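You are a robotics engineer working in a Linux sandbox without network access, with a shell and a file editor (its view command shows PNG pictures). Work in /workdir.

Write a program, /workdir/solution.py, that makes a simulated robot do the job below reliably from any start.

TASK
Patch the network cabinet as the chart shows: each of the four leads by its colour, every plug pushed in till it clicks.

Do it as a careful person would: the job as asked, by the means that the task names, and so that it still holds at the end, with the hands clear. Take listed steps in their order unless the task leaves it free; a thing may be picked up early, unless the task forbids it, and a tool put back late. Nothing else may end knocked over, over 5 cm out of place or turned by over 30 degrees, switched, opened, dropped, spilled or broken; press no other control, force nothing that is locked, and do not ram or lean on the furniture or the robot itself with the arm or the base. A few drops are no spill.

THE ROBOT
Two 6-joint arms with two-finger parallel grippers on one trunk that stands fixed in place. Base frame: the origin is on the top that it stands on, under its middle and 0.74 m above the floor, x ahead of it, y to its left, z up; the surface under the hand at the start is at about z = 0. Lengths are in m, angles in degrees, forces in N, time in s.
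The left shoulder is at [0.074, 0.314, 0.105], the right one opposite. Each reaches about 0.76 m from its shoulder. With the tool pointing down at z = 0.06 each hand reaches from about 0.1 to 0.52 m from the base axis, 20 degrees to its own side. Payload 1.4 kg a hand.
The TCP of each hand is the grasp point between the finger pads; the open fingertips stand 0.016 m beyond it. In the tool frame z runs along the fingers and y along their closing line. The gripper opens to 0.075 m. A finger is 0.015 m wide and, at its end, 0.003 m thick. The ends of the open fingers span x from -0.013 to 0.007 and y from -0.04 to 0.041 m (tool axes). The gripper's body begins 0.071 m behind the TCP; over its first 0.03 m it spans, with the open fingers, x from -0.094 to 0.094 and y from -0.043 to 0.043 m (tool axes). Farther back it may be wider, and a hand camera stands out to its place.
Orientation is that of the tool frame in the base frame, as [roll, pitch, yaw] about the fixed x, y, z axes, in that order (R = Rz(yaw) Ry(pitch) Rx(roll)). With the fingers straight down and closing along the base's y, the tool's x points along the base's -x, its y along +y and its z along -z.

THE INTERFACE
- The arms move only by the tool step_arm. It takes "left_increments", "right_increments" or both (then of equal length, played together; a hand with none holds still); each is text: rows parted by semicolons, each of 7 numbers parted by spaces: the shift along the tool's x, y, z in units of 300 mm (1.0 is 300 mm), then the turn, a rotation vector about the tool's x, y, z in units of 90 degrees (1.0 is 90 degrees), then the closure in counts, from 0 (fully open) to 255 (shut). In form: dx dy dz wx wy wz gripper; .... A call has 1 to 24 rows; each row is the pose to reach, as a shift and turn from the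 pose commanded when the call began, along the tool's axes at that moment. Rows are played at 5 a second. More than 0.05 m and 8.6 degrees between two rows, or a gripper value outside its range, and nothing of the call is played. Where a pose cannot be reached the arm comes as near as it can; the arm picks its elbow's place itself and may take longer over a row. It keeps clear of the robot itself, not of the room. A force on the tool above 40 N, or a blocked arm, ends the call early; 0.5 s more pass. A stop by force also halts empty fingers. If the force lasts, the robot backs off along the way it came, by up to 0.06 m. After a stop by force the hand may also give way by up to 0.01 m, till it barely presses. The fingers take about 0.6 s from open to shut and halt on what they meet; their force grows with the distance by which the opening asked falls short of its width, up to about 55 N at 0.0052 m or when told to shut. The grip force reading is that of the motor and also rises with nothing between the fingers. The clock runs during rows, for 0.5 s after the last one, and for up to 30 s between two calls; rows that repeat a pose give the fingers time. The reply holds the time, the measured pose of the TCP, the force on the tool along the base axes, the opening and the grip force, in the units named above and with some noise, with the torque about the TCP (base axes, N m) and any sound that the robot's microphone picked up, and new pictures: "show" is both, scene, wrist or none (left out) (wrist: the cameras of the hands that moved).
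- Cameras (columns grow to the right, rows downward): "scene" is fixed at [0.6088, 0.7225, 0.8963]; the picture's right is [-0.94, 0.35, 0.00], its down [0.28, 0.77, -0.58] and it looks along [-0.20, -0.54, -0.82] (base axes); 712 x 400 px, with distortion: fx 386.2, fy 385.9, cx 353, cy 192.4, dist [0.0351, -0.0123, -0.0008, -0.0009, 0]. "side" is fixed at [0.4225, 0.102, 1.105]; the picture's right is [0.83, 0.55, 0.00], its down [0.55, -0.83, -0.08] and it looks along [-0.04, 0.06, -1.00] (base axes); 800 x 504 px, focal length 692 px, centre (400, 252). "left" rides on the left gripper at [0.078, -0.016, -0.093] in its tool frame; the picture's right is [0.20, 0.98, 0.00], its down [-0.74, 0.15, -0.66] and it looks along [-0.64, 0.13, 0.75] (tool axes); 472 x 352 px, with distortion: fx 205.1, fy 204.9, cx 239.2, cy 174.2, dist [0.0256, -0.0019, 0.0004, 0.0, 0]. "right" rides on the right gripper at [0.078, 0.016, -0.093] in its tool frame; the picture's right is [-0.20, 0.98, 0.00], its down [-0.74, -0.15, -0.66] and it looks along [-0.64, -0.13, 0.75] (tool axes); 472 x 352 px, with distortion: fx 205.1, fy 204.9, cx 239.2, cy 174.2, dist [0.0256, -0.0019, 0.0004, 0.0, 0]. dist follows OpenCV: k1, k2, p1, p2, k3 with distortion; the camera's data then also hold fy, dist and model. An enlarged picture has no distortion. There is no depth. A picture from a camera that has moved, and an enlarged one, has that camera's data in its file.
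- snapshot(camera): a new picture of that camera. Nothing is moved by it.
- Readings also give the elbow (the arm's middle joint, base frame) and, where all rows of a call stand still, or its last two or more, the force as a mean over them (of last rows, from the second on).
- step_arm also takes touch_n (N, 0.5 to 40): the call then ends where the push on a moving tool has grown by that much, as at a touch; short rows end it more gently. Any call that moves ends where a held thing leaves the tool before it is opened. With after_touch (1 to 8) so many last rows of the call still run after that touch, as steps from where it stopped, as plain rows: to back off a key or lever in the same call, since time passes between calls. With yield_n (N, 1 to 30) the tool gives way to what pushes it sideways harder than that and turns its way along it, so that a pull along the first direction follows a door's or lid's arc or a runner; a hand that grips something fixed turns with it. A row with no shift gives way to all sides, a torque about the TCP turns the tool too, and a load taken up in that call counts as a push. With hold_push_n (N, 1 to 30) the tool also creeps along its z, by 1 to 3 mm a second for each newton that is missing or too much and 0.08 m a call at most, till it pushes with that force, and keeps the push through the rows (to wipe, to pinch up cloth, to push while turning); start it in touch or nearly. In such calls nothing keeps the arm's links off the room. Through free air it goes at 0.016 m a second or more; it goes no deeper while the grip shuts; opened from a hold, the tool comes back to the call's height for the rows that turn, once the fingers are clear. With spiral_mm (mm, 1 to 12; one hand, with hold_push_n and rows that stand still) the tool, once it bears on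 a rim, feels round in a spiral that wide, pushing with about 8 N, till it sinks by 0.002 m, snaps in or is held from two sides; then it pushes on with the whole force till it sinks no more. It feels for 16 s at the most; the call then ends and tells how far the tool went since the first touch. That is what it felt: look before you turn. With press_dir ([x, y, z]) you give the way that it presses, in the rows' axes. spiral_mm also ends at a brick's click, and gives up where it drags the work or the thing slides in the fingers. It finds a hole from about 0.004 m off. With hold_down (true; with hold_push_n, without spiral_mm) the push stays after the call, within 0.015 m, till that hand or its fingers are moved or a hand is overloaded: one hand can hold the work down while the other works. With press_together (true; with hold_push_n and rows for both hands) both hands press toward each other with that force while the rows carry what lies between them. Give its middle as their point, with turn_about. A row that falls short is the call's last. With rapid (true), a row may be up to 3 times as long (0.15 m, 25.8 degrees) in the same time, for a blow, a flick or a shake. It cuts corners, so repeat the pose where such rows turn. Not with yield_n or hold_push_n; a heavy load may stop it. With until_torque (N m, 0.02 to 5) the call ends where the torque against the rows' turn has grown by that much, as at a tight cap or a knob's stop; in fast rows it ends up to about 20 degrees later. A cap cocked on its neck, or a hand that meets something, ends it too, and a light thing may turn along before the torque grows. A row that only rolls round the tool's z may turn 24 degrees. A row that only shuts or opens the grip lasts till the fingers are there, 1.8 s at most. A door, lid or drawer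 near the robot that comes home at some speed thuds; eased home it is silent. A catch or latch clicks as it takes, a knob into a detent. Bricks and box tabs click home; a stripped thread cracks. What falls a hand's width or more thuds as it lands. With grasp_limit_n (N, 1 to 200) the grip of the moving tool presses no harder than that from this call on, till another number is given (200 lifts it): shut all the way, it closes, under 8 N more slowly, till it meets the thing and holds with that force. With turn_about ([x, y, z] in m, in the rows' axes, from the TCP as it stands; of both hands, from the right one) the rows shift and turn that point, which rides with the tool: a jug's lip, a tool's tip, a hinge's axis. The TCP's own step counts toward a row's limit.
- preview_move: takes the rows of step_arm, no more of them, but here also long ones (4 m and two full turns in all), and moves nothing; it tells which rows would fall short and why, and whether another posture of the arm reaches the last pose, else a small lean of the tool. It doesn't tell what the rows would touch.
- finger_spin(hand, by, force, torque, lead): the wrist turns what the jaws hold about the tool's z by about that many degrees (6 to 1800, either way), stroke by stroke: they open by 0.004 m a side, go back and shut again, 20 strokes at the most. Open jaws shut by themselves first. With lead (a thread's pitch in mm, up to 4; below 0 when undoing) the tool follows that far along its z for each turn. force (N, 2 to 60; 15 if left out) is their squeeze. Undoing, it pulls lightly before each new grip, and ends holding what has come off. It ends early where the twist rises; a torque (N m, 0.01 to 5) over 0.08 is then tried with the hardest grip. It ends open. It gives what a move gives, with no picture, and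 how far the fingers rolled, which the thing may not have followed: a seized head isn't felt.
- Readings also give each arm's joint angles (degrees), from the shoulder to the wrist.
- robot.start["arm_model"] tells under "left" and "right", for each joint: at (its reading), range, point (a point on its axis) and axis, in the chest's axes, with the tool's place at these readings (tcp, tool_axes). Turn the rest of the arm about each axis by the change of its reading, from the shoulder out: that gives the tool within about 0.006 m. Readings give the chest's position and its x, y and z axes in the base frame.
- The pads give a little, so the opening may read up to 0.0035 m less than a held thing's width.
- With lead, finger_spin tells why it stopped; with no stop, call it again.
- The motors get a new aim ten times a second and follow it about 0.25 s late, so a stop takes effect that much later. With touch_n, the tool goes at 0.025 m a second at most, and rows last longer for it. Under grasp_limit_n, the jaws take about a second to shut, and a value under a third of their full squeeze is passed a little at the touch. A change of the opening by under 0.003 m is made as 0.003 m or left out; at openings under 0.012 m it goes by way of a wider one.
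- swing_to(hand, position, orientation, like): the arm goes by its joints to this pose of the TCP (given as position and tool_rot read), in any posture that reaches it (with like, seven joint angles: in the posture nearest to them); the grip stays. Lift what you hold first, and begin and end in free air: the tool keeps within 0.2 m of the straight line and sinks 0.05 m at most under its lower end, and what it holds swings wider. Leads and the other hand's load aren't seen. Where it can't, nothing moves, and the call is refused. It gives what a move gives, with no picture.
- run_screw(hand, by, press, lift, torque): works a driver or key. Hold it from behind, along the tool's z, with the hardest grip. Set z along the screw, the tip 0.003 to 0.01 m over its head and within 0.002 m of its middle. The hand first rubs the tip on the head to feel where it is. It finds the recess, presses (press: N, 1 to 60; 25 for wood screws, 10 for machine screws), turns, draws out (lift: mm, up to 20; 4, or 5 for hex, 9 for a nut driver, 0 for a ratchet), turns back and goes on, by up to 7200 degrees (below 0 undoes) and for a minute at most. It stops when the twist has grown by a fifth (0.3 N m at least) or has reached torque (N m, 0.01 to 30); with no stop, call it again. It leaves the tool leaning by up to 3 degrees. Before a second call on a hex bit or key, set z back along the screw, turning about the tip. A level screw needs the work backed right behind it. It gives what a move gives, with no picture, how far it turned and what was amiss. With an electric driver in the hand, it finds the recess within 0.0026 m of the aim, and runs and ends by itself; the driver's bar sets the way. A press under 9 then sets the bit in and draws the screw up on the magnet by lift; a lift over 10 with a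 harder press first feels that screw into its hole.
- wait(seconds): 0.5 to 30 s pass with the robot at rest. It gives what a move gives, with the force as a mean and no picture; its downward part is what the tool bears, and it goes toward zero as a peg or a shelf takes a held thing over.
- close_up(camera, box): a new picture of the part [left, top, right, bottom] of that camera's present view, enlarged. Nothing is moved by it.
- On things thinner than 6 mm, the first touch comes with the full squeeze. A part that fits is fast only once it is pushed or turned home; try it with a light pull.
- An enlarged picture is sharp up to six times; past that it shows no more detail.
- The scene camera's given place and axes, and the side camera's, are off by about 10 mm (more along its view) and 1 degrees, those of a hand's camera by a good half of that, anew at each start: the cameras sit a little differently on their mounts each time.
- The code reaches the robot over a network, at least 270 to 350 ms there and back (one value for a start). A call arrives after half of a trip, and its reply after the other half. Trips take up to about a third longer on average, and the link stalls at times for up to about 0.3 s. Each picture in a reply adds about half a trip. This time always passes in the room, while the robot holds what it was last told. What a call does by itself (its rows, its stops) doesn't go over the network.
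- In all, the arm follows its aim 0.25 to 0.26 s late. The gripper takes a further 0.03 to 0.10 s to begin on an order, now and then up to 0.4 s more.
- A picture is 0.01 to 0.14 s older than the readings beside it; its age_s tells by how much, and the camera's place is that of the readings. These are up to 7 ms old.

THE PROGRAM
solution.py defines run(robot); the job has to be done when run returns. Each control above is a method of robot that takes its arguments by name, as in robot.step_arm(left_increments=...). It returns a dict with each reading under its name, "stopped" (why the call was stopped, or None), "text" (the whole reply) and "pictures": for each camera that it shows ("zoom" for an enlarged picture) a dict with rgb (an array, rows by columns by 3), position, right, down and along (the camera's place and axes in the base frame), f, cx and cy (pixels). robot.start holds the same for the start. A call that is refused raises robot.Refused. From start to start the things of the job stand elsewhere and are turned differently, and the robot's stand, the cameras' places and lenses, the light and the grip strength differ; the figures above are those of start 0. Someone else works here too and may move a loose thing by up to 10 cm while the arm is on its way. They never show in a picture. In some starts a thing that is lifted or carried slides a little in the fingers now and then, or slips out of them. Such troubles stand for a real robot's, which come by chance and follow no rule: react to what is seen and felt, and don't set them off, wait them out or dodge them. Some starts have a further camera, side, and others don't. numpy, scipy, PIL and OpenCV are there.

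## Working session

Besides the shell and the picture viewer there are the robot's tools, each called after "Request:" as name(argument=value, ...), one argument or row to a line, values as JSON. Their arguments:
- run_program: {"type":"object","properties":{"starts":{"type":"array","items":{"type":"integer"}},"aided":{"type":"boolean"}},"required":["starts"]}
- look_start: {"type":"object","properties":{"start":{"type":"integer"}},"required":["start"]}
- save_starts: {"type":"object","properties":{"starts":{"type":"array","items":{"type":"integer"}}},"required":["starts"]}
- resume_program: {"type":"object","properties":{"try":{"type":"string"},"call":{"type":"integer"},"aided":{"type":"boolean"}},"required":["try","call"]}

Start 0 reads:
time: 0.0
left_position: [0.2173, 0.5118, 0.131]
left_tool_rot: [179.4, -0.2, -179.6]
left_contact_force: [-0.1, -0.9, 0.3]
left_ft_torque: [0.02, -0.01, 0.01]
left_finger_gap: 0.0749
left_grip_force: 0.0
left_joint angles: [-46.2, 4.1, 0.0, 99.0, 76.6, 90.5, -45.8]
left_elbow: [0.087, 0.3282, 0.3681]
right_position: [0.3068, -0.2979, 0.1306]
right_tool_rot: [179.6, 0.0, -179.3]
right_contact_force: [-0.4, -0.3, -0.3]
right_ft_torque: [-0.01, -0.02, 0.02]
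right_finger_gap: 0.0749
right_grip_force: 0.2
right_joint angles: [0.3, 4.1, 0.0, 99.2, 76.8, 89.6, -0.3]
right_elbow: [0.0991, -0.3, 0.368]
chest position: [-0.0, -0.0, 0.1051]
chest axes: [[1.0, 0.0, 0.0], [0.0, 1.0, 0.0], [0.0, 0.0, 1.0]]
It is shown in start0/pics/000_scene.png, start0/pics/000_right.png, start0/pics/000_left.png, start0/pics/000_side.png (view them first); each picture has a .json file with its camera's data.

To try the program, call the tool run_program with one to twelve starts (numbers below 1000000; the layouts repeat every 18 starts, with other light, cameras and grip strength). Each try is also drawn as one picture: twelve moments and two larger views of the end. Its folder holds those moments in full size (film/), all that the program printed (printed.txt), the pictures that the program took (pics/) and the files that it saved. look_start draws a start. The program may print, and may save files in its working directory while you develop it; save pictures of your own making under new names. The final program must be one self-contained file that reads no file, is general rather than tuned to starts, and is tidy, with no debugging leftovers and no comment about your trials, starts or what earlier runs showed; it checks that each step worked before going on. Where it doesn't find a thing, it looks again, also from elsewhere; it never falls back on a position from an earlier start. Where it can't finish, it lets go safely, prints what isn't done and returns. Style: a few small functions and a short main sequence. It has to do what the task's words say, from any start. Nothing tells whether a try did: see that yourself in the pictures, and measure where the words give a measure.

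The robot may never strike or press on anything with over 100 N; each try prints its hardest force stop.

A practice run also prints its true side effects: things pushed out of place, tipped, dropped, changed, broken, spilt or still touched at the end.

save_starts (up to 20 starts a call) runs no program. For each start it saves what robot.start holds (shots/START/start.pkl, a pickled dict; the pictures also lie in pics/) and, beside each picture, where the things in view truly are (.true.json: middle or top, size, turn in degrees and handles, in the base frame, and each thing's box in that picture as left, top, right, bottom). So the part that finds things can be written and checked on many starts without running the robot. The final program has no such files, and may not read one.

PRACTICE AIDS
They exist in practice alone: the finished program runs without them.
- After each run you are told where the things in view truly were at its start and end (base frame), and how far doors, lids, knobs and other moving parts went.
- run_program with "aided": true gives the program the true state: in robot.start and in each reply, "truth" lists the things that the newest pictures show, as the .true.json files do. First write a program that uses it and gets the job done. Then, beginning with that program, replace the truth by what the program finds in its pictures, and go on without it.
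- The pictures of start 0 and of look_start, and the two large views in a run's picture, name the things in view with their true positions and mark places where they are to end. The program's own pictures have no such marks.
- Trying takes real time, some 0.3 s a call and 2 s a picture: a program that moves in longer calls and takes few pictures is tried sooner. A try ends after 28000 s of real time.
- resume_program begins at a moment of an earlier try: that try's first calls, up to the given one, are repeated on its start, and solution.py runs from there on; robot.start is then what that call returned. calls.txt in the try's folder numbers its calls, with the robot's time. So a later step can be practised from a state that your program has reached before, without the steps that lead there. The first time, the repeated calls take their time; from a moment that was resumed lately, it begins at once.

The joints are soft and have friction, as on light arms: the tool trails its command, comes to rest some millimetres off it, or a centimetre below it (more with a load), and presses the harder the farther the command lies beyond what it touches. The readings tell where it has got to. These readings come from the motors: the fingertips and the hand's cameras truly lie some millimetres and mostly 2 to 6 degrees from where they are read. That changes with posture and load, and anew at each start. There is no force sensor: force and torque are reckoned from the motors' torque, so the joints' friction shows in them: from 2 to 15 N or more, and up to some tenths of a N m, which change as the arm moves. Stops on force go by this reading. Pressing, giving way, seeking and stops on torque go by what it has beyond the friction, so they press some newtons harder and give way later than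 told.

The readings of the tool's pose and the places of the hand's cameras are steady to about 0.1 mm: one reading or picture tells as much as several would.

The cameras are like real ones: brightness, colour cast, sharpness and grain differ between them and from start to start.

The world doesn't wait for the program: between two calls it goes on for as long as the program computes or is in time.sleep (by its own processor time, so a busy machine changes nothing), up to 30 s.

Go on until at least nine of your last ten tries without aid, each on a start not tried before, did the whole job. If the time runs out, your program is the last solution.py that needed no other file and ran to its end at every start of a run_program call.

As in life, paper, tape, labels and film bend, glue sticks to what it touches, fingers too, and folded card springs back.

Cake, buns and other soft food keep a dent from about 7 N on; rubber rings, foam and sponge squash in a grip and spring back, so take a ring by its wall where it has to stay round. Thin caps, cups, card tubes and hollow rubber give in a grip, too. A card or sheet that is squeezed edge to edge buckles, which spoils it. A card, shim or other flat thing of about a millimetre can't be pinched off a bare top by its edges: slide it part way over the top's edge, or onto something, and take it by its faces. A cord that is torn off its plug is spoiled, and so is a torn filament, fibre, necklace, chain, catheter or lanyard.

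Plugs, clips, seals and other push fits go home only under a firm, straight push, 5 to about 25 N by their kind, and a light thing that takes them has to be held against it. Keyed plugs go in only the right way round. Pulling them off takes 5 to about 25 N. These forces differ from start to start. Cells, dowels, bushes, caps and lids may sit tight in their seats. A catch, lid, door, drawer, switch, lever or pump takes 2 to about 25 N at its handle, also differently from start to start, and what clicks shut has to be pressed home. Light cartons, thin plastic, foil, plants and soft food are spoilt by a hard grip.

```bash
cd /workdir; ls -laR . | head -60; nproc; free -g; python3 -c "import cv2, numpy, scipy; print(cv2.__version__, numpy.__version__, scipy.__version__)"; cat start0/pics/*.json
```

```text
.:
total 16
drwxr-xr-x  4 agent agent 4096 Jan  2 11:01 .
drwxr-xr-x 22 root  root  4096 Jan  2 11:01 ..
drwxr-xr-x  2 agent agent 4096 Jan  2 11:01 pics
drwxr-xr-x  3 agent agent 4096 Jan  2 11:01 start0

./pics:
total 8
drwxr-xr-x 2 agent agent 4096 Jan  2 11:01 .
drwxr-xr-x 4 agent agent 4096 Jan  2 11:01 ..

./start0:
total 12
drwxr-xr-x 3 agent agent 4096 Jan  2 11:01 .
drwxr-xr-x 4 agent agent 4096 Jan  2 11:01 ..
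drwxr-xr-x 2 agent agent 4096 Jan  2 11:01 pics

./start0/pics:
total 1432
drwxr-xr-x 2 agent agent   4096 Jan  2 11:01 .
drwxr-xr-x 3 agent agent   4096 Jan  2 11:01 ..
-rw-r--r-- 1 agent agent    271 Jan  1  1970 000_left.json
-rw-r--r-- 1 agent agent 263730 Jan  1  1970 000_left.png
-rw-r--r-- 1 agent agent    272 Jan  1  1970 000_right.json
-rw-r--r-- 1 agent agent 250992 Jan  1  1970 000_right.png
-rw-r--r-- 1 agent agent    277 Jan  1  1970 000_scene.json
-rw-r--r-- 1 agent agent 391280 Jan  1  1970 000_scene.png
-rw-r--r-- 1 agent agent    194 Jan  1  1970 000_side.json
-rw-r--r-- 1 agent agent 528259 Jan  1  1970 000_side.png
2
               total        used        free      shared  buff/cache   available
Mem:               3           0           3           0           0           3
Swap:              0           0           0
4.12.0 2.3.5 1.16.1
{"position": [0.1397, 0.4938, 0.2254], "right": [-0.2083, 0.978, 0.0097], "down": [0.7394, 0.151, 0.6562], "along": [0.6403, 0.1439, -0.7545], "f": 205.1, "cx": 239.2, "cy": 174.2, "fy": 204.9, "dist": [0.0256, -0.0019, 0.0004, 0.0, 0], "model": "radial", "age_s": 0.118}{"position": [0.2288, -0.2837, 0.2242], "right": [0.1927, 0.9812, 0.0065], "down": [0.74, -0.1498, 0.6557], "along": [0.6443, -0.1215, -0.755], "f": 205.1, "cx": 239.2, "cy": 174.2, "fy": 204.9, "dist": [0.0256, -0.0019, 0.0004, 0.0, 0], "model": "radial", "age_s": 0.096}{"position": [0.6088, 0.7225, 0.8963], "right": [-0.938, 0.3465, 0.0], "down": [0.2828, 0.7655, -0.5779], "along": [-0.2003, -0.5421, -0.8161], "f": 386.2, "cx": 353.0, "cy": 192.4, "fy": 385.9, "dist": [0.0351, -0.0123, -0.0008, -0.0009, 0], "model": "radial", "age_s": 0.098}{"position": [0.4225, 0.102, 1.105], "right": [0.8348, 0.5505, 0.0], "down": [0.5489, -0.8323, -0.0776], "along":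 [-0.0427, 0.0647, -0.997], "f": 692.4, "cx": 400.0, "cy": 252.0, "age_s": 0.114}
```

View /workdir/start0/pics/000_scene.png

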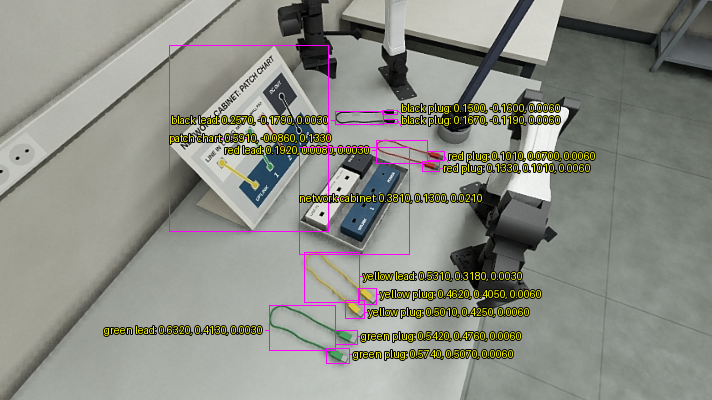

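View /workdir/start0/pics/000_side.png

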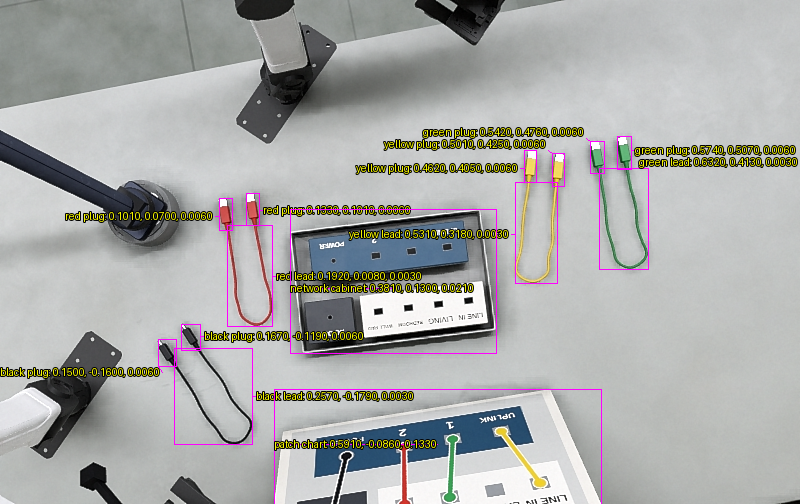

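View /workdir/start0/pics/000_left.png

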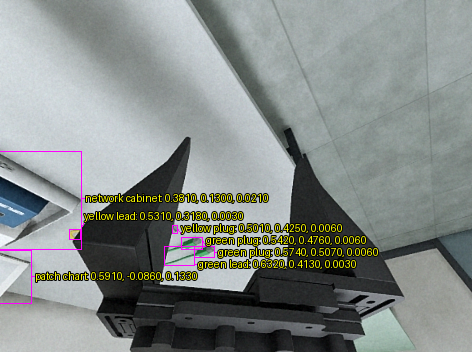

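View /workdir/start0/pics/000_right.png

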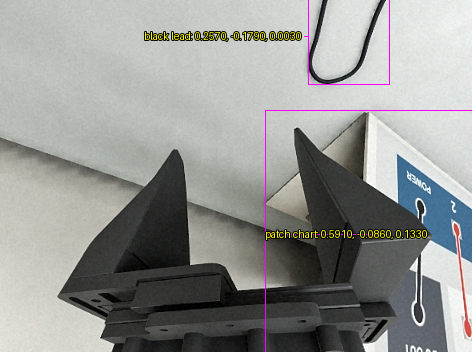

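Request:
save_starts(
  starts=[0,1,2,3,4,5,6,7,8,9,10,11,12,13,14,15,16,17],
)

```text
shots/0: start.pkl, pics/000_scene.true.json, pics/000_right.true.json, pics/000_left.true.json, pics/000_side.true.json
shots/1: start.pkl, pics/000_scene.true.json, pics/000_right.true.json, pics/000_left.true.json, pics/000_side.true.json
shots/2: start.pkl, pics/000_scene.true.json, pics/000_right.true.json, pics/000_left.true.json, pics/000_side.true.json
shots/3: start.pkl, pics/000_scene.true.json, pics/000_right.true.json, pics/000_left.true.json, pics/000_side.true.json
shots/4: start.pkl, pics/000_scene.true.json, pics/000_right.true.json, pics/000_left.true.json, pics/000_side.true.json
shots/5: start.pkl, pics/000_scene.true.json, pics/000_right.true.json, pics/000_left.true.json, pics/000_side.true.json
shots/6: start.pkl, pics/000_scene.true.json, pics/000_right.true.json, pics/000_left.true.json, pics/000_side.true.json
shots/7: start.pkl, pics/000_scene.true.json, pics/000_right.true.json, pics/000_left.true.json, pics/000_side.true.json
shots/8: start.pkl, pics/000_scene.true.json, pics/000_right.true.json, pics/000_left.true.json, pics/000_side.true.json
shots/9: start.pkl, pics/000_scene.true.json, pics/000_right.true.json, pics/000_left.true.json, pics/000_side.true.json
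shots/10: start.pkl, pics/000_scene.true.json, pics/000_right.true.json, pics/000_left.true.json, pics/000_side.true.json
shots/11: start.pkl, pics/000_scene.true.json, pics/000_right.true.json, pics/000_left.true.json, pics/000_side.true.json
shots/12: start.pkl, pics/000_scene.true.json, pics/000_right.true.json, pics/000_left.true.json, pics/000_side.true.json
shots/13: start.pkl, pics/000_scene.true.json, pics/000_right.true.json, pics/000_left.true.json, pics/000_side.true.json
shots/14: start.pkl, pics/000_scene.true.json, pics/000_right.true.json, pics/000_left.true.json, pics/000_side.true.json
shots/15: start.pkl, pics/000_scene.true.json, pics/000_right.true.json, pics/000_left.true.json, pics/000_side.true.json
shots/16: start.pkl, pics/000_scene.true.json, pics/000_right.true.json, pics/000_left.true.json, pics/000_side.true.json
shots/17: start.pkl, pics/000_scene.true.json, pics/000_right.true.json, pics/000_left.true.json, pics/000_side.true.json
```

```bash
cd /workdir; ls -R shots/0; python3 -c "
import pickle, numpy as np
s=pickle.load(open('shots/0/start.pkl','rb'))
for k,v in s.items():
    if k=='pictures':
        for c,p in v.items():
            print(c,{a:(b.shape if hasattr(b,'shape') and b.ndim>1 else b) for a,b in p.items()})
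    else: print(k,':',v)
"; cat shots/0/pics/000_scene.true.json
```

```text
shots/0:
pics
start.pkl

shots/0/pics:
000_left.json
000_left.png
000_left.true.json
000_right.json
000_right.png
000_right.true.json
000_scene.json
000_scene.png
000_scene.true.json
000_side.json
000_side.png
000_side.true.json
stopped : None
text : time: 0.0
left_position: [0.2173, 0.5118, 0.131]
left_tool_rot: [179.4, -0.2, -179.6]
left_contact_force: [-0.1, -0.9, 0.3]
left_ft_torque: [0.02, -0.01, 0.01]
left_finger_gap: 0.0749
left_grip_force: 0.0
left_joint angles: [-46.2, 4.1, 0.0, 99.0, 76.6, 90.5, -45.8]
left_elbow: [0.087, 0.3282, 0.3681]
right_position: [0.3068, -0.2979, 0.1306]
right_tool_rot: [179.6, 0.0, -179.3]
right_contact_force: [-0.4, -0.3, -0.3]
right_ft_torque: [-0.01, -0.02, 0.02]
right_finger_gap: 0.0749
right_grip_force: 0.2
right_joint angles: [0.3, 4.1, 0.0, 99.2, 76.8, 89.6, -0.3]
right_elbow: [0.0991, -0.3, 0.368]
chest position: [-0.0, -0.0, 0.1051]
chest axes: [[1.0, 0.0, 0.0], [0.0, 1.0, 0.0], [0.0, 0.0, 1.0]]
time : 0.0
left_position : [0.2173, 0.5118, 0.131]
left_tool_rot : [179.4, -0.2, -179.6]
left_contact_force : [-0.1, -0.9, 0.3]
left_ft_torque : [0.02, -0.01, 0.01]
left_finger_gap : 0.0749
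left_grip_force : 0.0
left_joint angles : [-46.2, 4.1, 0.0, 99.0, 76.6, 90.5, -45.8]
left_elbow : [0.087, 0.3282, 0.3681]
right_position : [0.3068, -0.2979, 0.1306]
right_tool_rot : [179.6, 0.0, -179.3]
right_contact_force : [-0.4, -0.3, -0.3]
right_ft_torque : [-0.01, -0.02, 0.02]
right_finger_gap : 0.0749
right_grip_force : 0.2
right_joint angles : [0.3, 4.1, 0.0, 99.2, 76.8, 89.6, -0.3]
right_elbow : [0.0991, -0.3, 0.368]
chest position : [-0.0, -0.0, 0.1051]
chest axes : [[1.0, 0.0, 0.0], [0.0, 1.0, 0.0], [0.0, 0.0, 1.0]]
scene {'position': array([0.6088, 0.7225, 0.8963]), 'right': array([-0.938 ,  0.3465,  0.    ]), 'down': array([ 0.2828,  0.7655, -0.5779]), 'along': array([-0.2003, -0.5421, -0.8161]), 'f': 386.2, 'cx': 353.0, 'cy': 192.4, 'fy': 385.9, 'dist': array([ 0.0351, -0.0123, -0.0008, -0.0009,  0.    ]), 'model': 'radial', 'age_s': 0.098, 'rgb': (400, 712, 3)}
right {'position': array([ 0.2288, -0.2837,  0.2242]), 'right': array([0.1927, 0.9812, 0.0065]), 'down': array([ 0.74  , -0.1498,  0.6557]), 'along': array([ 0.6443, -0.1215, -0.755 ]), 'f': 205.1, 'cx': 239.2, 'cy': 174.2, 'fy': 204.9, 'dist': array([ 0.0256, -0.0019,  0.0004,  0.    ,  0.    ]), 'model': 'radial', 'age_s': 0.096, 'rgb': (352, 472, 3)}
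left {'position': array([0.1397, 0.4938, 0.2254]), 'right': array([-0.2083,  0.978 ,  0.0097]), 'down': array([0.7394, 0.151 , 0.6562]), 'along': array([ 0.6403,  0.1439, -0.7545]), 'f': 205.1, 'cx': 239.2, 'cy': 174.2, 'fy': 204.9, 'dist': array([ 0.0256, -0.0019,  0.0004,  0.    ,  0.    ]), 'model': 'radial', 'age_s': 0.118, 'rgb': (352, 472, 3)}
side {'position': array([0.4225, 0.102 , 1.105 ]), 'right': array([0.8348, 0.5505, 0.    ]), 'down': array([ 0.5489, -0.8323, -0.0776]), 'along': array([-0.0427,  0.0647, -0.997 ]), 'f': 692.4, 'cx': 400.0, 'cy': 252.0, 'age_s': 0.114, 'rgb': (504, 800, 3)}
arm_model : {'left': {'at': [-46.23, 4.1, 0.0, 99.02, 76.58, 90.5, -45.83], 'range': [[-148.0, 173.0], [-88.0, 118.0], [0.0, 0.0], [2.0, 175.0], [-88.0, 88.0], [2.0, 178.0], [-118.0, 118.0]], 'point': [[0.06, 0.3, -0.0409], [0.0739, 0.3144, 0.0], [0.0739, 0.3144, 0.0], [0.0869, 0.3281, 0.2634], [0.2614, 0.5102, 0.2661], [0.289, 0.539, 0.1923], [0.2615, 0.5108, 0.1568]], 'axis': [[0.0, 0.0, -1.0], [-0.7221, 0.6918, 0.0], [0.0, 0.0, 0.0], [-0.7221, 0.6918, 0.0], [-0.7221, 0.6918, 0.0], [0.6918, 0.7221, 0.005], [0.0028, -0.0096, 1.0]], 'slides': [False, False, False, False, False, False, False], 'tcp': [0.2172, 0.5118, 0.026], 'tool_axes': [[-1.0, -0.007, 0.0027], [-0.007, 0.9999, 0.0096], [-0.0028, 0.0096, -1.0]]}, 'right': {'at': [0.33, 4.06, 0.0, 99.16, 76.79, 89.62, -0.34], 'range': [[-148.0, 173.0], [-88.0, 118.0], [0.0, 0.0], [2.0, 175.0], [-88.0, 88.0], [2.0, 178.0], [-118.0, 118.0]], 'point': [[0.06, -0.3, -0.0409], [0.08, -0.2999, 0.0], [0.08, -0.2999, 0.0], [0.0987, -0.2998, 0.2634], [0.3509, -0.2983, 0.2658], [0.3904, -0.2981, 0.1918], [0.3509, -0.2981, 0.1565]], 'axis': [[0.0, 0.0, 1.0], [-0.0058, 1.0, 0.0], [0.0, 0.0, 0.0], [-0.0058, 1.0, 0.0], [-0.0058, 1.0, 0.0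], [-1.0, -0.0058, 0.0002], [-0.0002, 0.0067, -1.0]], 'slides': [False, False, False, False, False, False, False], 'tcp': [0.3069, -0.2977, 0.0255], 'tool_axes': [[-0.9999, -0.0117, 0.0001], [-0.0117, 0.9999, 0.0067], [-0.0002, 0.0067, -1.0]]}}
{"time_s": 0.0, "things": [{"name": "yellow lead", "centre": [0.531, 0.318, 0.003], "corners": [[0.576, 0.267, 0.002], [0.512, 0.404, 0.006], [0.473, 0.384, 0.006], [0.54, 0.25, 0.002]], "top_z": 0.006, "box": [304, 252, 359, 302]}, {"name": "yellow plug", "centre": [0.501, 0.425, 0.006], "size": [0.014, 0.012, 0.051], "yaw": -153.0, "tilt": 90, "foot_top_z": [0.0, 0.012], "box": [345, 300, 364, 318]}, {"name": "yellow plug", "centre": [0.462, 0.405, 0.006], "size": [0.014, 0.012, 0.051], "yaw": -153.0, "tilt": 90, "foot_top_z": [0.0, 0.012], "box": [358, 288, 376, 304]}, {"name": "green lead", "centre": [0.632, 0.413, 0.003], "corners": [[0.666, 0.353, 0.002], [0.693, 0.381, 0.002], [0.59, 0.489, 0.006], [0.558, 0.459, 0.006]], "top_z": 0.006, "box": [269, 305, 335, 350]}, {"name": "green plug", "centre": [0.574, 0.507, 0.006], "size": [0.014, 0.012, 0.051], "yaw": -137.0, "tilt": 90, "foot_top_z": [0.0, 0.012], "box": [326, 348, 349, 363]}, {"name": "green plug", "centre": [0.542, 0.476, 0.006], "size": [0.014, 0.012, 0.051], "yaw": -137.0, "tilt": 90, "foot_top_z": [0.0, 0.012], "box": [335, 330, 357, 344]}, {"name": "red lead", "centre": [0.192, 0.008, 0.003], "corners": [[0.226, -0.05, 0.002], [0.251, -0.028, 0.002], [0.149, 0.084, 0.006], [0.118, 0.053, 0.006]], "top_z": 0.006, "box": [376, 140, 427, 163]}, {"name": "red plug", "centre": [0.133, 0.101, 0.006], "size": [0.014, 0.012, 0.051], "yaw": -136.0, "tilt": 90, "foot_top_z": [0.0, 0.012], "box": [422, 161, 439, 171]}, {"name": "red plug", "centre": [0.101, 0.07, 0.006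], "size": [0.014, 0.012, 0.051], "yaw": -136.0, "tilt": 90, "foot_top_z": [0.0, 0.012], "box": [427, 151, 444, 160]}, {"name": "black lead", "centre": [0.257, -0.179, 0.003], "corners": [[0.312, -0.219, 0.002], [0.326, -0.183, 0.002], [0.187, -0.127, 0.006], [0.171, -0.168, 0.006]], "top_z": 0.006, "box": [335, 111, 383, 124]}, {"name": "black plug", "centre": [0.167, -0.119, 0.006], "size": [0.012, 0.012, 0.048], "yaw": -112.0, "tilt": 90, "foot_top_z": [0.0, 0.012], "box": [383, 119, 397, 123]}, {"name": "black plug", "centre": [0.15, -0.16, 0.006], "size": [0.012, 0.012, 0.048], "yaw": -112.0, "tilt": 90, "foot_top_z": [0.0, 0.012], "box": [382, 110, 397, 114]}, {"name": "patch chart", "centre": [0.591, -0.086, 0.133], "size": [0.42, 0.193, 0.265], "yaw": -137.0, "tilt": 0, "foot_top_z": [0.0, 0.265], "box": [169, 45, 328, 231]}, {"name": "network cabinet", "centre": [0.381, 0.13, 0.021], "size": [0.3, 0.19, 0.042], "yaw": -139.0, "tilt": 0, "foot_top_z": [0.0, 0.042], "box": [299, 147, 409, 254]}]}
```

```bash
cd /workdir; mkdir -p tmp; cat > tmp/sheet.py <<'E'
import pickle, numpy as np, cv2, json
ims=[]
for i in range(18):
    s=pickle.load(open(f'shots/{i}/start.pkl','rb'))
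    print(i, list(s['pictures']), s['left_position'], s['right_position'], s['pictures']['scene']['position'], s['pictures']['scene']['along'],s['pictures']['scene']['f'], s['pictures']['scene']['rgb'].shape)
    im=s['pictures']['scene']['rgb'][:,:,::-1].copy()
    cv2.putText(im,str(i),(5,25),0,1,(0,0,255),2)
    ims.append(im)
for k in range(3):
    a=ims[6*k:6*k+6]
    cv2.imwrite(f'tmp/sheet{k}.png',np.vstack([np.hstack(a[2*j:2*j+2]) for j in range(3)]))
for i in range(18):
    th={}
    import glob
    for f in glob.glob(f'shots/{i}/pics/*.true.json'):
        for t in json.load(open(f))['things']:
            th[(t['name'],tuple(t['centre']))]=t
    print(i)
    for k,t in sorted(th.items()):
        if 'lead' in t['name']: continue
        print('   ',t['name'],t['centre'],t.get('yaw'),t.get('size'))
E
python3 tmp/sheet.py
```

```text
0 ['scene', 'right', 'left', 'side'] [0.2173, 0.5118, 0.131] [0.3068, -0.2979, 0.1306] [0.6088 0.7225 0.8963] [-0.2003 -0.5421 -0.8161] 386.2 (400, 712, 3)
1 ['scene', 'right', 'left', 'side'] [0.3985, 0.297, 0.135] [0.3974, -0.2976, 0.1302] [ 0.397  -0.4305  1.112 ] [-0.2315  0.0919 -0.9685] 553.0 (400, 712, 3)
2 ['scene', 'right', 'left', 'side'] [0.3993, 0.2974, 0.109] [0.3985, -0.2974, 0.1309] [0.9384 0.2162 0.8799] [-0.5715  0.014  -0.8205] 449.2 (400, 712, 3)
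3 ['scene', 'right', 'left', 'side'] [0.3985, 0.2975, 0.1314] [0.3994, -0.298, 0.1309] [-0.3397  0.164   0.6201] [ 0.81   -0.0492 -0.5844] 536.4 (400, 712, 3)
4 ['scene', 'right', 'left', 'side'] [0.3989, 0.2973, 0.1317] [0.3985, -0.2975, 0.131] [-0.1344  0.3961  0.7732] [ 0.4168 -0.6005 -0.6824] 553.0 (400, 712, 3)
5 ['scene', 'right', 'left', 'side'] [0.3984, 0.2972, 0.1347] [0.399, -0.2972, 0.1311] [-0.2491  0.0719  0.6938] [ 0.6743 -0.0655 -0.7356] 553.0 (400, 712, 3)
6 ['scene', 'right', 'left', 'side'] [0.3074, 0.2974, 0.1806] [0.399, -0.2977, 0.1306] [-0.4226 -0.0301  0.6178] [ 0.8227 -0.0709 -0.564 ] 553.0 (400, 712, 3)
7 ['scene', 'right', 'left', 'side'] [0.3991, 0.2984, 0.1243] [0.3973, -0.2971, 0.1322] [ 0.1622 -0.2622  1.0216] [ 0.2383  0.1654 -0.957 ] 553.0 (400, 712, 3)
8 ['scene', 'right', 'left', 'side'] [0.3985, 0.2976, 0.1241] [0.3889, -0.2192, 0.131] [0.4816 0.0572 1.0534] [-0.1181  0.2313 -0.9657] 553.0 (400, 712, 3)
9 ['scene', 'right', 'left', 'side'] [0.308, 0.2973, 0.1312] [0.3989, -0.297, 0.1311] [-0.2279  0.1945  0.6998] [ 0.6717 -0.3314 -0.6626] 431.1 (400, 712, 3)
10 ['scene', 'right', 'left', 'side'] [0.3073, 0.2974, 0.1328] [0.3975, -0.297, 0.1321] [-0.1804 -0.1136  0.8676] [ 0.5699 -0.0051 -0.8217] 425.8 (400, 712, 3)
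11 ['scene', 'right', 'left', 'side'] [0.3066, 0.2973, 0.1415] [0.1927, -0.5241, 0.1315] [ 0.1575 -0.3854  1.0754] [ 0.1849  0.2307 -0.9553] 553.0 (400, 712, 3)
12 ['scene', 'right', 'left', 'side'] [0.3071, 0.2979, 0.1316] [0.2141, -0.513, 0.1312] [-0.3729  0.3404  0.4665] [ 0.8141 -0.4519 -0.3647] 553.0 (400, 712, 3)
13 ['scene', 'right', 'left', 'side'] [0.3986, 0.2969, 0.1286] [0.3885, -0.2195, 0.1311] [-0.0311 -0.4603  0.7213] [ 0.2984  0.6493 -0.6995] 410.7 (400, 712, 3)
14 ['scene', 'right', 'left', 'side'] [0.3991, 0.2971, 0.1206] [0.3985, -0.2977, 0.1311] [ 0.9532 -0.2607  0.7785] [-0.674   0.1112 -0.7303] 450.0 (400, 712, 3)
15 ['scene', 'right', 'left', 'side'] [0.3993, 0.297, 0.1284] [0.3988, -0.2972, 0.1309] [ 0.118  -1.2067  0.4229] [ 0.2152  0.902  -0.3742] 487.6 (400, 712, 3)
16 ['scene', 'right', 'left', 'side'] [0.3985, 0.2987, 0.1289] [0.3991, -0.297, 0.1308] [-0.3152  0.2515  0.4557] [ 0.8094 -0.4178 -0.4127] 488.1 (400, 712, 3)
17 ['scene', 'right', 'left', 'side'] [0.3982, 0.2972, 0.1331] [0.3978, -0.2977, 0.1323] [-0.1539 -0.9428  0.5078] [ 0.4938  0.7136 -0.4969] 553.0 (400, 712, 3)
0
    black plug [0.15, -0.16, 0.006] -112.0 [0.012, 0.012, 0.048]
    black plug [0.167, -0.119, 0.006] -112.0 [0.012, 0.012, 0.048]
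    green plug [0.542, 0.476, 0.006] -137.0 [0.014, 0.012, 0.051]
    green plug [0.574, 0.507, 0.006] -137.0 [0.014, 0.012, 0.051]
    network cabinet [0.381, 0.13, 0.021] -139.0 [0.3, 0.19, 0.042]
    patch chart [0.591, -0.086, 0.133] -137.0 [0.42, 0.193, 0.265]
    red plug [0.101, 0.07, 0.006] -136.0 [0.014, 0.012, 0.051]
    red plug [0.133, 0.101, 0.006] -136.0 [0.014, 0.012, 0.051]
    yellow plug [0.462, 0.405, 0.006] -153.0 [0.014, 0.012, 0.051]
    yellow plug [0.501, 0.425, 0.006] -153.0 [0.014, 0.012, 0.051]
1
    black plug [0.077, -0.579, 0.006] -83.0 [0.012, 0.012, 0.048]
    black plug [0.082, -0.623, 0.006] -83.0 [0.012, 0.012, 0.048]
    green plug [0.116, 0.001, 0.006] -59.0 [0.014, 0.012, 0.051]
    green plug [0.139, -0.037, 0.006] -59.0 [0.014, 0.012, 0.051]
    network cabinet [0.241, -0.385, 0.021] -99.0 [0.3, 0.19, 0.042]
    patch chart [0.499, -0.332, 0.133] -98.0 [0.42, 0.193, 0.265]
    red plug [0.219, -0.649, 0.006] -91.0 [0.014, 0.012, 0.051]
    red plug [0.219, -0.605, 0.006] -91.0 [0.014, 0.012, 0.051]
    yellow plug [0.164, -0.132, 0.006] -68.0 [0.014, 0.012, 0.051]
    yellow plug [0.18, -0.173, 0.006] -68.0 [0.014, 0.012, 0.051]
2
    black plug [0.094, -0.063, 0.006] -132.0 [0.012, 0.012, 0.048]
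    black plug [0.123, -0.03, 0.006] -132.0 [0.012, 0.012, 0.048]
    green plug [0.452, 0.445, 0.006] -130.0 [0.014, 0.012, 0.051]
    green plug [0.48, 0.479, 0.006] -130.0 [0.014, 0.012, 0.051]
    network cabinet [0.403, 0.156, 0.021] -119.0 [0.3, 0.19, 0.042]
    patch chart [0.648, -0.027, 0.133] -145.0 [0.42, 0.193, 0.265]
    red plug [0.185, 0.002, 0.006] -118.0 [0.014, 0.012, 0.051]
    red plug [0.206, 0.041, 0.006] -118.0 [0.014, 0.012, 0.051]
    yellow plug [0.561, 0.303, 0.006] -129.0 [0.014, 0.012, 0.051]
    yellow plug [0.589, 0.337, 0.006] -129.0 [0.014, 0.012, 0.051]
3
    black plug [0.167, -0.11, 0.006] -154.0 [0.012, 0.012, 0.048]
    black plug [0.207, -0.091, 0.006] -154.0 [0.012, 0.012, 0.048]
    green plug [0.532, 0.374, 0.006] -160.0 [0.014, 0.012, 0.051]
    green plug [0.573, 0.389, 0.006] -160.0 [0.014, 0.012, 0.051]
    network cabinet [0.4, 0.191, 0.021] -135.0 [0.3, 0.19, 0.042]
    patch chart [0.699, 0.007, 0.133] -141.0 [0.42, 0.193, 0.265]
    red plug [0.142, 0.025, 0.006] -122.0 [0.014, 0.012, 0.051]
    red plug [0.165, 0.062, 0.006] -122.0 [0.014, 0.012, 0.051]
    yellow plug [0.437, 0.412, 0.006] -149.0 [0.014, 0.012, 0.051]
    yellow plug [0.475, 0.434, 0.006] -149.0 [0.014, 0.012, 0.051]
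4
    black plug [0.122, -0.449, 0.006] -67.0 [0.012, 0.012, 0.048]
    black plug [0.139, -0.49, 0.006] -67.0 [0.012, 0.012, 0.048]
    green plug [0.36, 0.099, 0.006] -122.0 [0.014, 0.012, 0.051]
    green plug [0.383, 0.136, 0.006] -122.0 [0.014, 0.012, 0.051]
    network cabinet [0.297, -0.218, 0.021] -113.0 [0.3, 0.19, 0.042]
    patch chart [0.59, -0.179, 0.133] -93.0 [0.42, 0.193, 0.265]
    red plug [0.247, -0.52, 0.006] -93.0 [0.014, 0.012, 0.051]
    red plug [0.249, -0.476, 0.006] -93.0 [0.014, 0.012, 0.051]
    yellow plug [0.241, 0.007, 0.006] -116.0 [0.014, 0.012, 0.051]
    yellow plug [0.261, 0.047, 0.006] -116.0 [0.014, 0.012, 0.051]
5
    black plug [0.425, -0.424, 0.006] -45.0 [0.012, 0.012, 0.048]
    black plug [0.456, -0.455, 0.006] -45.0 [0.012, 0.012, 0.048]
    green plug [0.126, 0.033, 0.006] -8.0 [0.014, 0.012, 0.051]
    green plug [0.17, 0.026, 0.006] -8.0 [0.014, 0.012, 0.051]
    network cabinet [0.44, -0.16, 0.021] -61.0 [0.3, 0.19, 0.042]
    patch chart [0.684, -0.021, 0.133] -46.0 [0.42, 0.193, 0.265]
    red plug [0.589, -0.312, 0.006] -54.0 [0.014, 0.012, 0.051]
    red plug [0.615, -0.348, 0.006] -54.0 [0.014, 0.012, 0.051]
    yellow plug [0.165, -0.152, 0.006] -34.0 [0.014, 0.012, 0.051]
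6
    black plug [0.479, -0.52, 0.006] -43.0 [0.012, 0.012, 0.048]
    black plug [0.511, -0.55, 0.006] -43.0 [0.012, 0.012, 0.048]
    green plug [0.108, 0.055, 0.006] -33.0 [0.014, 0.012, 0.051]
    green plug [0.144, 0.03, 0.006] -33.0 [0.014, 0.012, 0.051]
    network cabinet [0.335, -0.213, 0.021] -44.0 [0.3, 0.19, 0.042]
    patch chart [0.496, 0.024, 0.133] -55.0 [0.42, 0.193, 0.265]
    red plug [0.45, -0.38, 0.006] -14.0 [0.014, 0.012, 0.051]
    red plug [0.492, -0.391, 0.006] -14.0 [0.014, 0.012, 0.051]
    yellow plug [0.211, -0.014, 0.006] -18.0 [0.014, 0.012, 0.051]
    yellow plug [0.253, -0.028, 0.006] -18.0 [0.014, 0.012, 0.051]
7
    black plug [0.634, -0.286, 0.006] -84.0 [0.012, 0.012, 0.048]
    black plug [0.638, -0.329, 0.006] -84.0 [0.012, 0.012, 0.048]
    green plug [0.055, 0.13, 0.006] -50.0 [0.014, 0.012, 0.051]
    green plug [0.084, 0.097, 0.006] -50.0 [0.014, 0.012, 0.051]
    network cabinet [0.374, -0.114, 0.021] -47.0 [0.3, 0.19, 0.042]
    patch chart [0.587, 0.089, 0.133] -37.0 [0.42, 0.193, 0.265]
    red plug [0.297, -0.294, 0.006] -20.0 [0.014, 0.012, 0.051]
    red plug [0.338, -0.309, 0.006] -20.0 [0.014, 0.012, 0.051]
    yellow plug [0.179, 0.027, 0.006] -35.0 [0.014, 0.012, 0.051]
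    yellow plug [0.215, 0.001, 0.006] -35.0 [0.014, 0.012, 0.051]
8
    black plug [0.059, 0.072, 0.006] -143.0 [0.012, 0.012, 0.048]
    black plug [0.094, 0.098, 0.006] -143.0 [0.012, 0.012, 0.048]
    green plug [0.527, 0.517, 0.006] -113.0 [0.014, 0.012, 0.051]
    green plug [0.544, 0.558, 0.006] -113.0 [0.014, 0.012, 0.051]
    network cabinet [0.401, 0.185, 0.021] -129.0 [0.3, 0.19, 0.042]
    patch chart [0.67, 0.078, 0.133] -141.0 [0.42, 0.193, 0.265]
    red plug [0.163, 0.065, 0.006] -130.0 [0.014, 0.012, 0.051]
    red plug [0.191, 0.099, 0.006] -130.0 [0.014, 0.012, 0.051]
    yellow plug [0.526, 0.356, 0.006] -148.0 [0.014, 0.012, 0.051]
    yellow plug [0.563, 0.38, 0.006] -148.0 [0.014, 0.012, 0.051]
9
    black plug [0.477, -0.402, 0.006] -48.0 [0.012, 0.012, 0.048]
    black plug [0.506, -0.435, 0.006] -48.0 [0.012, 0.012, 0.048]
    green plug [0.153, 0.103, 0.006] -53.0 [0.014, 0.012, 0.051]
    green plug [0.179, 0.067, 0.006] -54.0 [0.014, 0.012, 0.051]
    network cabinet [0.425, -0.099, 0.021] -70.0 [0.3, 0.19, 0.042]
    patch chart [0.616, 0.088, 0.133] -43.0 [0.42, 0.193, 0.265]
    red plug [0.338, -0.342, 0.006] -57.0 [0.014, 0.012, 0.051]
    red plug [0.362, -0.378, 0.006] -57.0 [0.014, 0.012, 0.051]
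    yellow plug [0.15, -0.113, 0.006] -54.0 [0.014, 0.012, 0.051]
    yellow plug [0.176, -0.148, 0.006] -54.0 [0.014, 0.012, 0.051]
10
    black plug [0.519, -0.45, 0.006] -57.0 [0.012, 0.012, 0.048]
    black plug [0.543, -0.487, 0.006] -57.0 [0.012, 0.012, 0.048]
    green plug [0.127, 0.06, 0.006] -40.0 [0.014, 0.012, 0.051]
    green plug [0.16, 0.032, 0.006] -40.0 [0.014, 0.012, 0.051]
    network cabinet [0.374, -0.15, 0.021] -70.0 [0.3, 0.19, 0.042]
    patch chart [0.629, 0.029, 0.133] -46.0 [0.42, 0.193, 0.265]
    red plug [0.564, -0.275, 0.006] -57.0 [0.014, 0.012, 0.051]
    red plug [0.588, -0.312, 0.006] -57.0 [0.014, 0.012, 0.051]
    yellow plug [0.059, -0.124, 0.006] -31.0 [0.014, 0.012, 0.051]
    yellow plug [0.096, -0.147, 0.006] -31.0 [0.014, 0.012, 0.051]
11
    black plug [0.466, -0.495, 0.006] -50.0 [0.012, 0.012, 0.048]
    black plug [0.494, -0.529, 0.006] -50.0 [0.012, 0.012, 0.048]
    green plug [0.055, -0.089, 0.006] -10.0 [0.014, 0.012, 0.051]
    green plug [0.098, -0.097, 0.006] -10.0 [0.014, 0.012, 0.051]
    network cabinet [0.329, -0.189, 0.021] -54.0 [0.3, 0.19, 0.042]
    patch chart [0.596, 0.0, 0.133] -50.0 [0.42, 0.193, 0.265]
    red plug [0.464, -0.406, 0.006] -36.0 [0.014, 0.012, 0.051]
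    red plug [0.5, -0.432, 0.006] -36.0 [0.014, 0.012, 0.051]
    yellow plug [0.203, 0.071, 0.006] -55.0 [0.014, 0.012, 0.051]
    yellow plug [0.228, 0.035, 0.006] -55.0 [0.014, 0.012, 0.051]
12
    black plug [0.533, -0.414, 0.006] -45.0 [0.012, 0.012, 0.048]
    black plug [0.564, -0.445, 0.006] -45.0 [0.012, 0.012, 0.048]
    green plug [0.142, -0.034, 0.006] -61.0 [0.014, 0.012, 0.051]
    green plug [0.164, -0.072, 0.006] -61.0 [0.014, 0.012, 0.051]
    network cabinet [0.386, -0.184, 0.021] -48.0 [0.3, 0.19, 0.042]
    patch chart [0.572, 0.086, 0.133] -58.0 [0.42, 0.193, 0.265]
    red plug [0.556, -0.317, 0.006] -9.0 [0.014, 0.012, 0.051]
    red plug [0.599, -0.324, 0.006] -9.0 [0.014, 0.012, 0.051]
    yellow plug [0.278, 0.046, 0.006] -37.0 [0.014, 0.012, 0.051]
    yellow plug [0.313, 0.02, 0.006] -37.0 [0.014, 0.012, 0.051]
13
    black plug [0.096, -0.152, 0.006] -127.0 [0.012, 0.012, 0.048]
    black plug [0.122, -0.117, 0.006] -127.0 [0.012, 0.012, 0.048]
    green plug [0.36, 0.438, 0.006] -170.0 [0.014, 0.012, 0.051]
    green plug [0.403, 0.444, 0.006] -164.0 [0.014, 0.012, 0.051]
    network cabinet [0.308, 0.108, 0.021] -135.0 [0.3, 0.19, 0.042]
    patch chart [0.577, 0.011, 0.133] -136.0 [0.42, 0.193, 0.265]
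    red plug [0.048, 0.068, 0.006] -148.0 [0.014, 0.012, 0.051]
    red plug [0.085, 0.091, 0.006] -148.0 [0.014, 0.012, 0.051]
    yellow plug [0.307, 0.312, 0.006] -121.0 [0.014, 0.012, 0.051]
    yellow plug [0.32, 0.359, 0.006] -116.0 [0.014, 0.012, 0.051]
14
    black plug [0.426, -0.399, 0.006] -37.0 [0.012, 0.012, 0.048]
    black plug [0.461, -0.426, 0.006] -37.0 [0.012, 0.012, 0.048]
    green plug [0.132, 0.199, 0.006] -38.0 [0.014, 0.012, 0.051]
    green plug [0.167, 0.172, 0.006] -38.0 [0.014, 0.012, 0.051]
    network cabinet [0.349, -0.112, 0.021] -71.0 [0.3, 0.19, 0.042]
    patch chart [0.642, 0.043, 0.133] -53.0 [0.42, 0.193, 0.265]
    red plug [0.47, -0.345, 0.006] -18.0 [0.014, 0.012, 0.051]
    red plug [0.512, -0.359, 0.006] -18.0 [0.014, 0.012, 0.051]
    yellow plug [0.127, 0.048, 0.006] -61.0 [0.014, 0.012, 0.051]
    yellow plug [0.149, 0.01, 0.006] -61.0 [0.014, 0.012, 0.051]
15
    black plug [0.314, -0.716, 0.006] -130.0 [0.012, 0.012, 0.048]
    black plug [0.342, -0.682, 0.006] -130.0 [0.012, 0.012, 0.048]
    green plug [0.273, -0.087, 0.006] -117.0 [0.014, 0.012, 0.051]
    green plug [0.293, -0.048, 0.006] -117.0 [0.014, 0.012, 0.051]
    network cabinet [0.324, -0.369, 0.021] -94.0 [0.3, 0.19, 0.042]
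    patch chart [0.595, -0.314, 0.133] -86.0 [0.42, 0.193, 0.265]
    red plug [0.088, -0.523, 0.006] -84.0 [0.014, 0.012, 0.051]
    red plug [0.093, -0.567, 0.006] -84.0 [0.014, 0.012, 0.051]
    yellow plug [0.148, -0.149, 0.006] -69.0 [0.014, 0.012, 0.051]
    yellow plug [0.164, -0.19, 0.006] -69.0 [0.014, 0.012, 0.051]
16
    black plug [0.414, -0.377, 0.006] -51.0 [0.012, 0.012, 0.048]
    black plug [0.443, -0.41, 0.006] -51.0 [0.012, 0.012, 0.048]
    green plug [0.194, 0.145, 0.006] -66.0 [0.014, 0.012, 0.051]
    green plug [0.211, 0.105, 0.006] -66.0 [0.014, 0.012, 0.051]
    network cabinet [0.422, -0.121, 0.021] -56.0 [0.3, 0.19, 0.042]
    patch chart [0.623, 0.073, 0.133] -42.0 [0.42, 0.193, 0.265]
    red plug [0.527, -0.367, 0.006] -28.0 [0.014, 0.012, 0.051]
    red plug [0.567, -0.384, 0.006] -26.0 [0.014, 0.012, 0.051]
    yellow plug [0.113, -0.021, 0.006] -30.0 [0.014, 0.012, 0.051]
    yellow plug [0.151, -0.044, 0.006] -30.0 [0.014, 0.012, 0.051]
17
    black plug [0.251, -0.565, 0.006] -64.0 [0.012, 0.012, 0.048]
    black plug [0.27, -0.605, 0.006] -64.0 [0.012, 0.012, 0.048]
    green plug [0.135, 0.112, 0.006] -58.0 [0.014, 0.012, 0.051]
    green plug [0.158, 0.075, 0.006] -58.0 [0.014, 0.012, 0.051]
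    network cabinet [0.255, -0.273, 0.021] -87.0 [0.3, 0.19, 0.042]
    patch chart [0.55, -0.153, 0.133] -86.0 [0.42, 0.193, 0.265]
    red plug [0.159, -0.532, 0.006] -105.0 [0.014, 0.012, 0.051]
    red plug [0.171, -0.49, 0.006] -105.0 [0.014, 0.012, 0.051]
    yellow plug [0.149, -0.044, 0.006] -100.0 [0.014, 0.012, 0.051]
    yellow plug [0.157, -0.001, 0.006] -100.0 [0.014, 0.012, 0.051]
```

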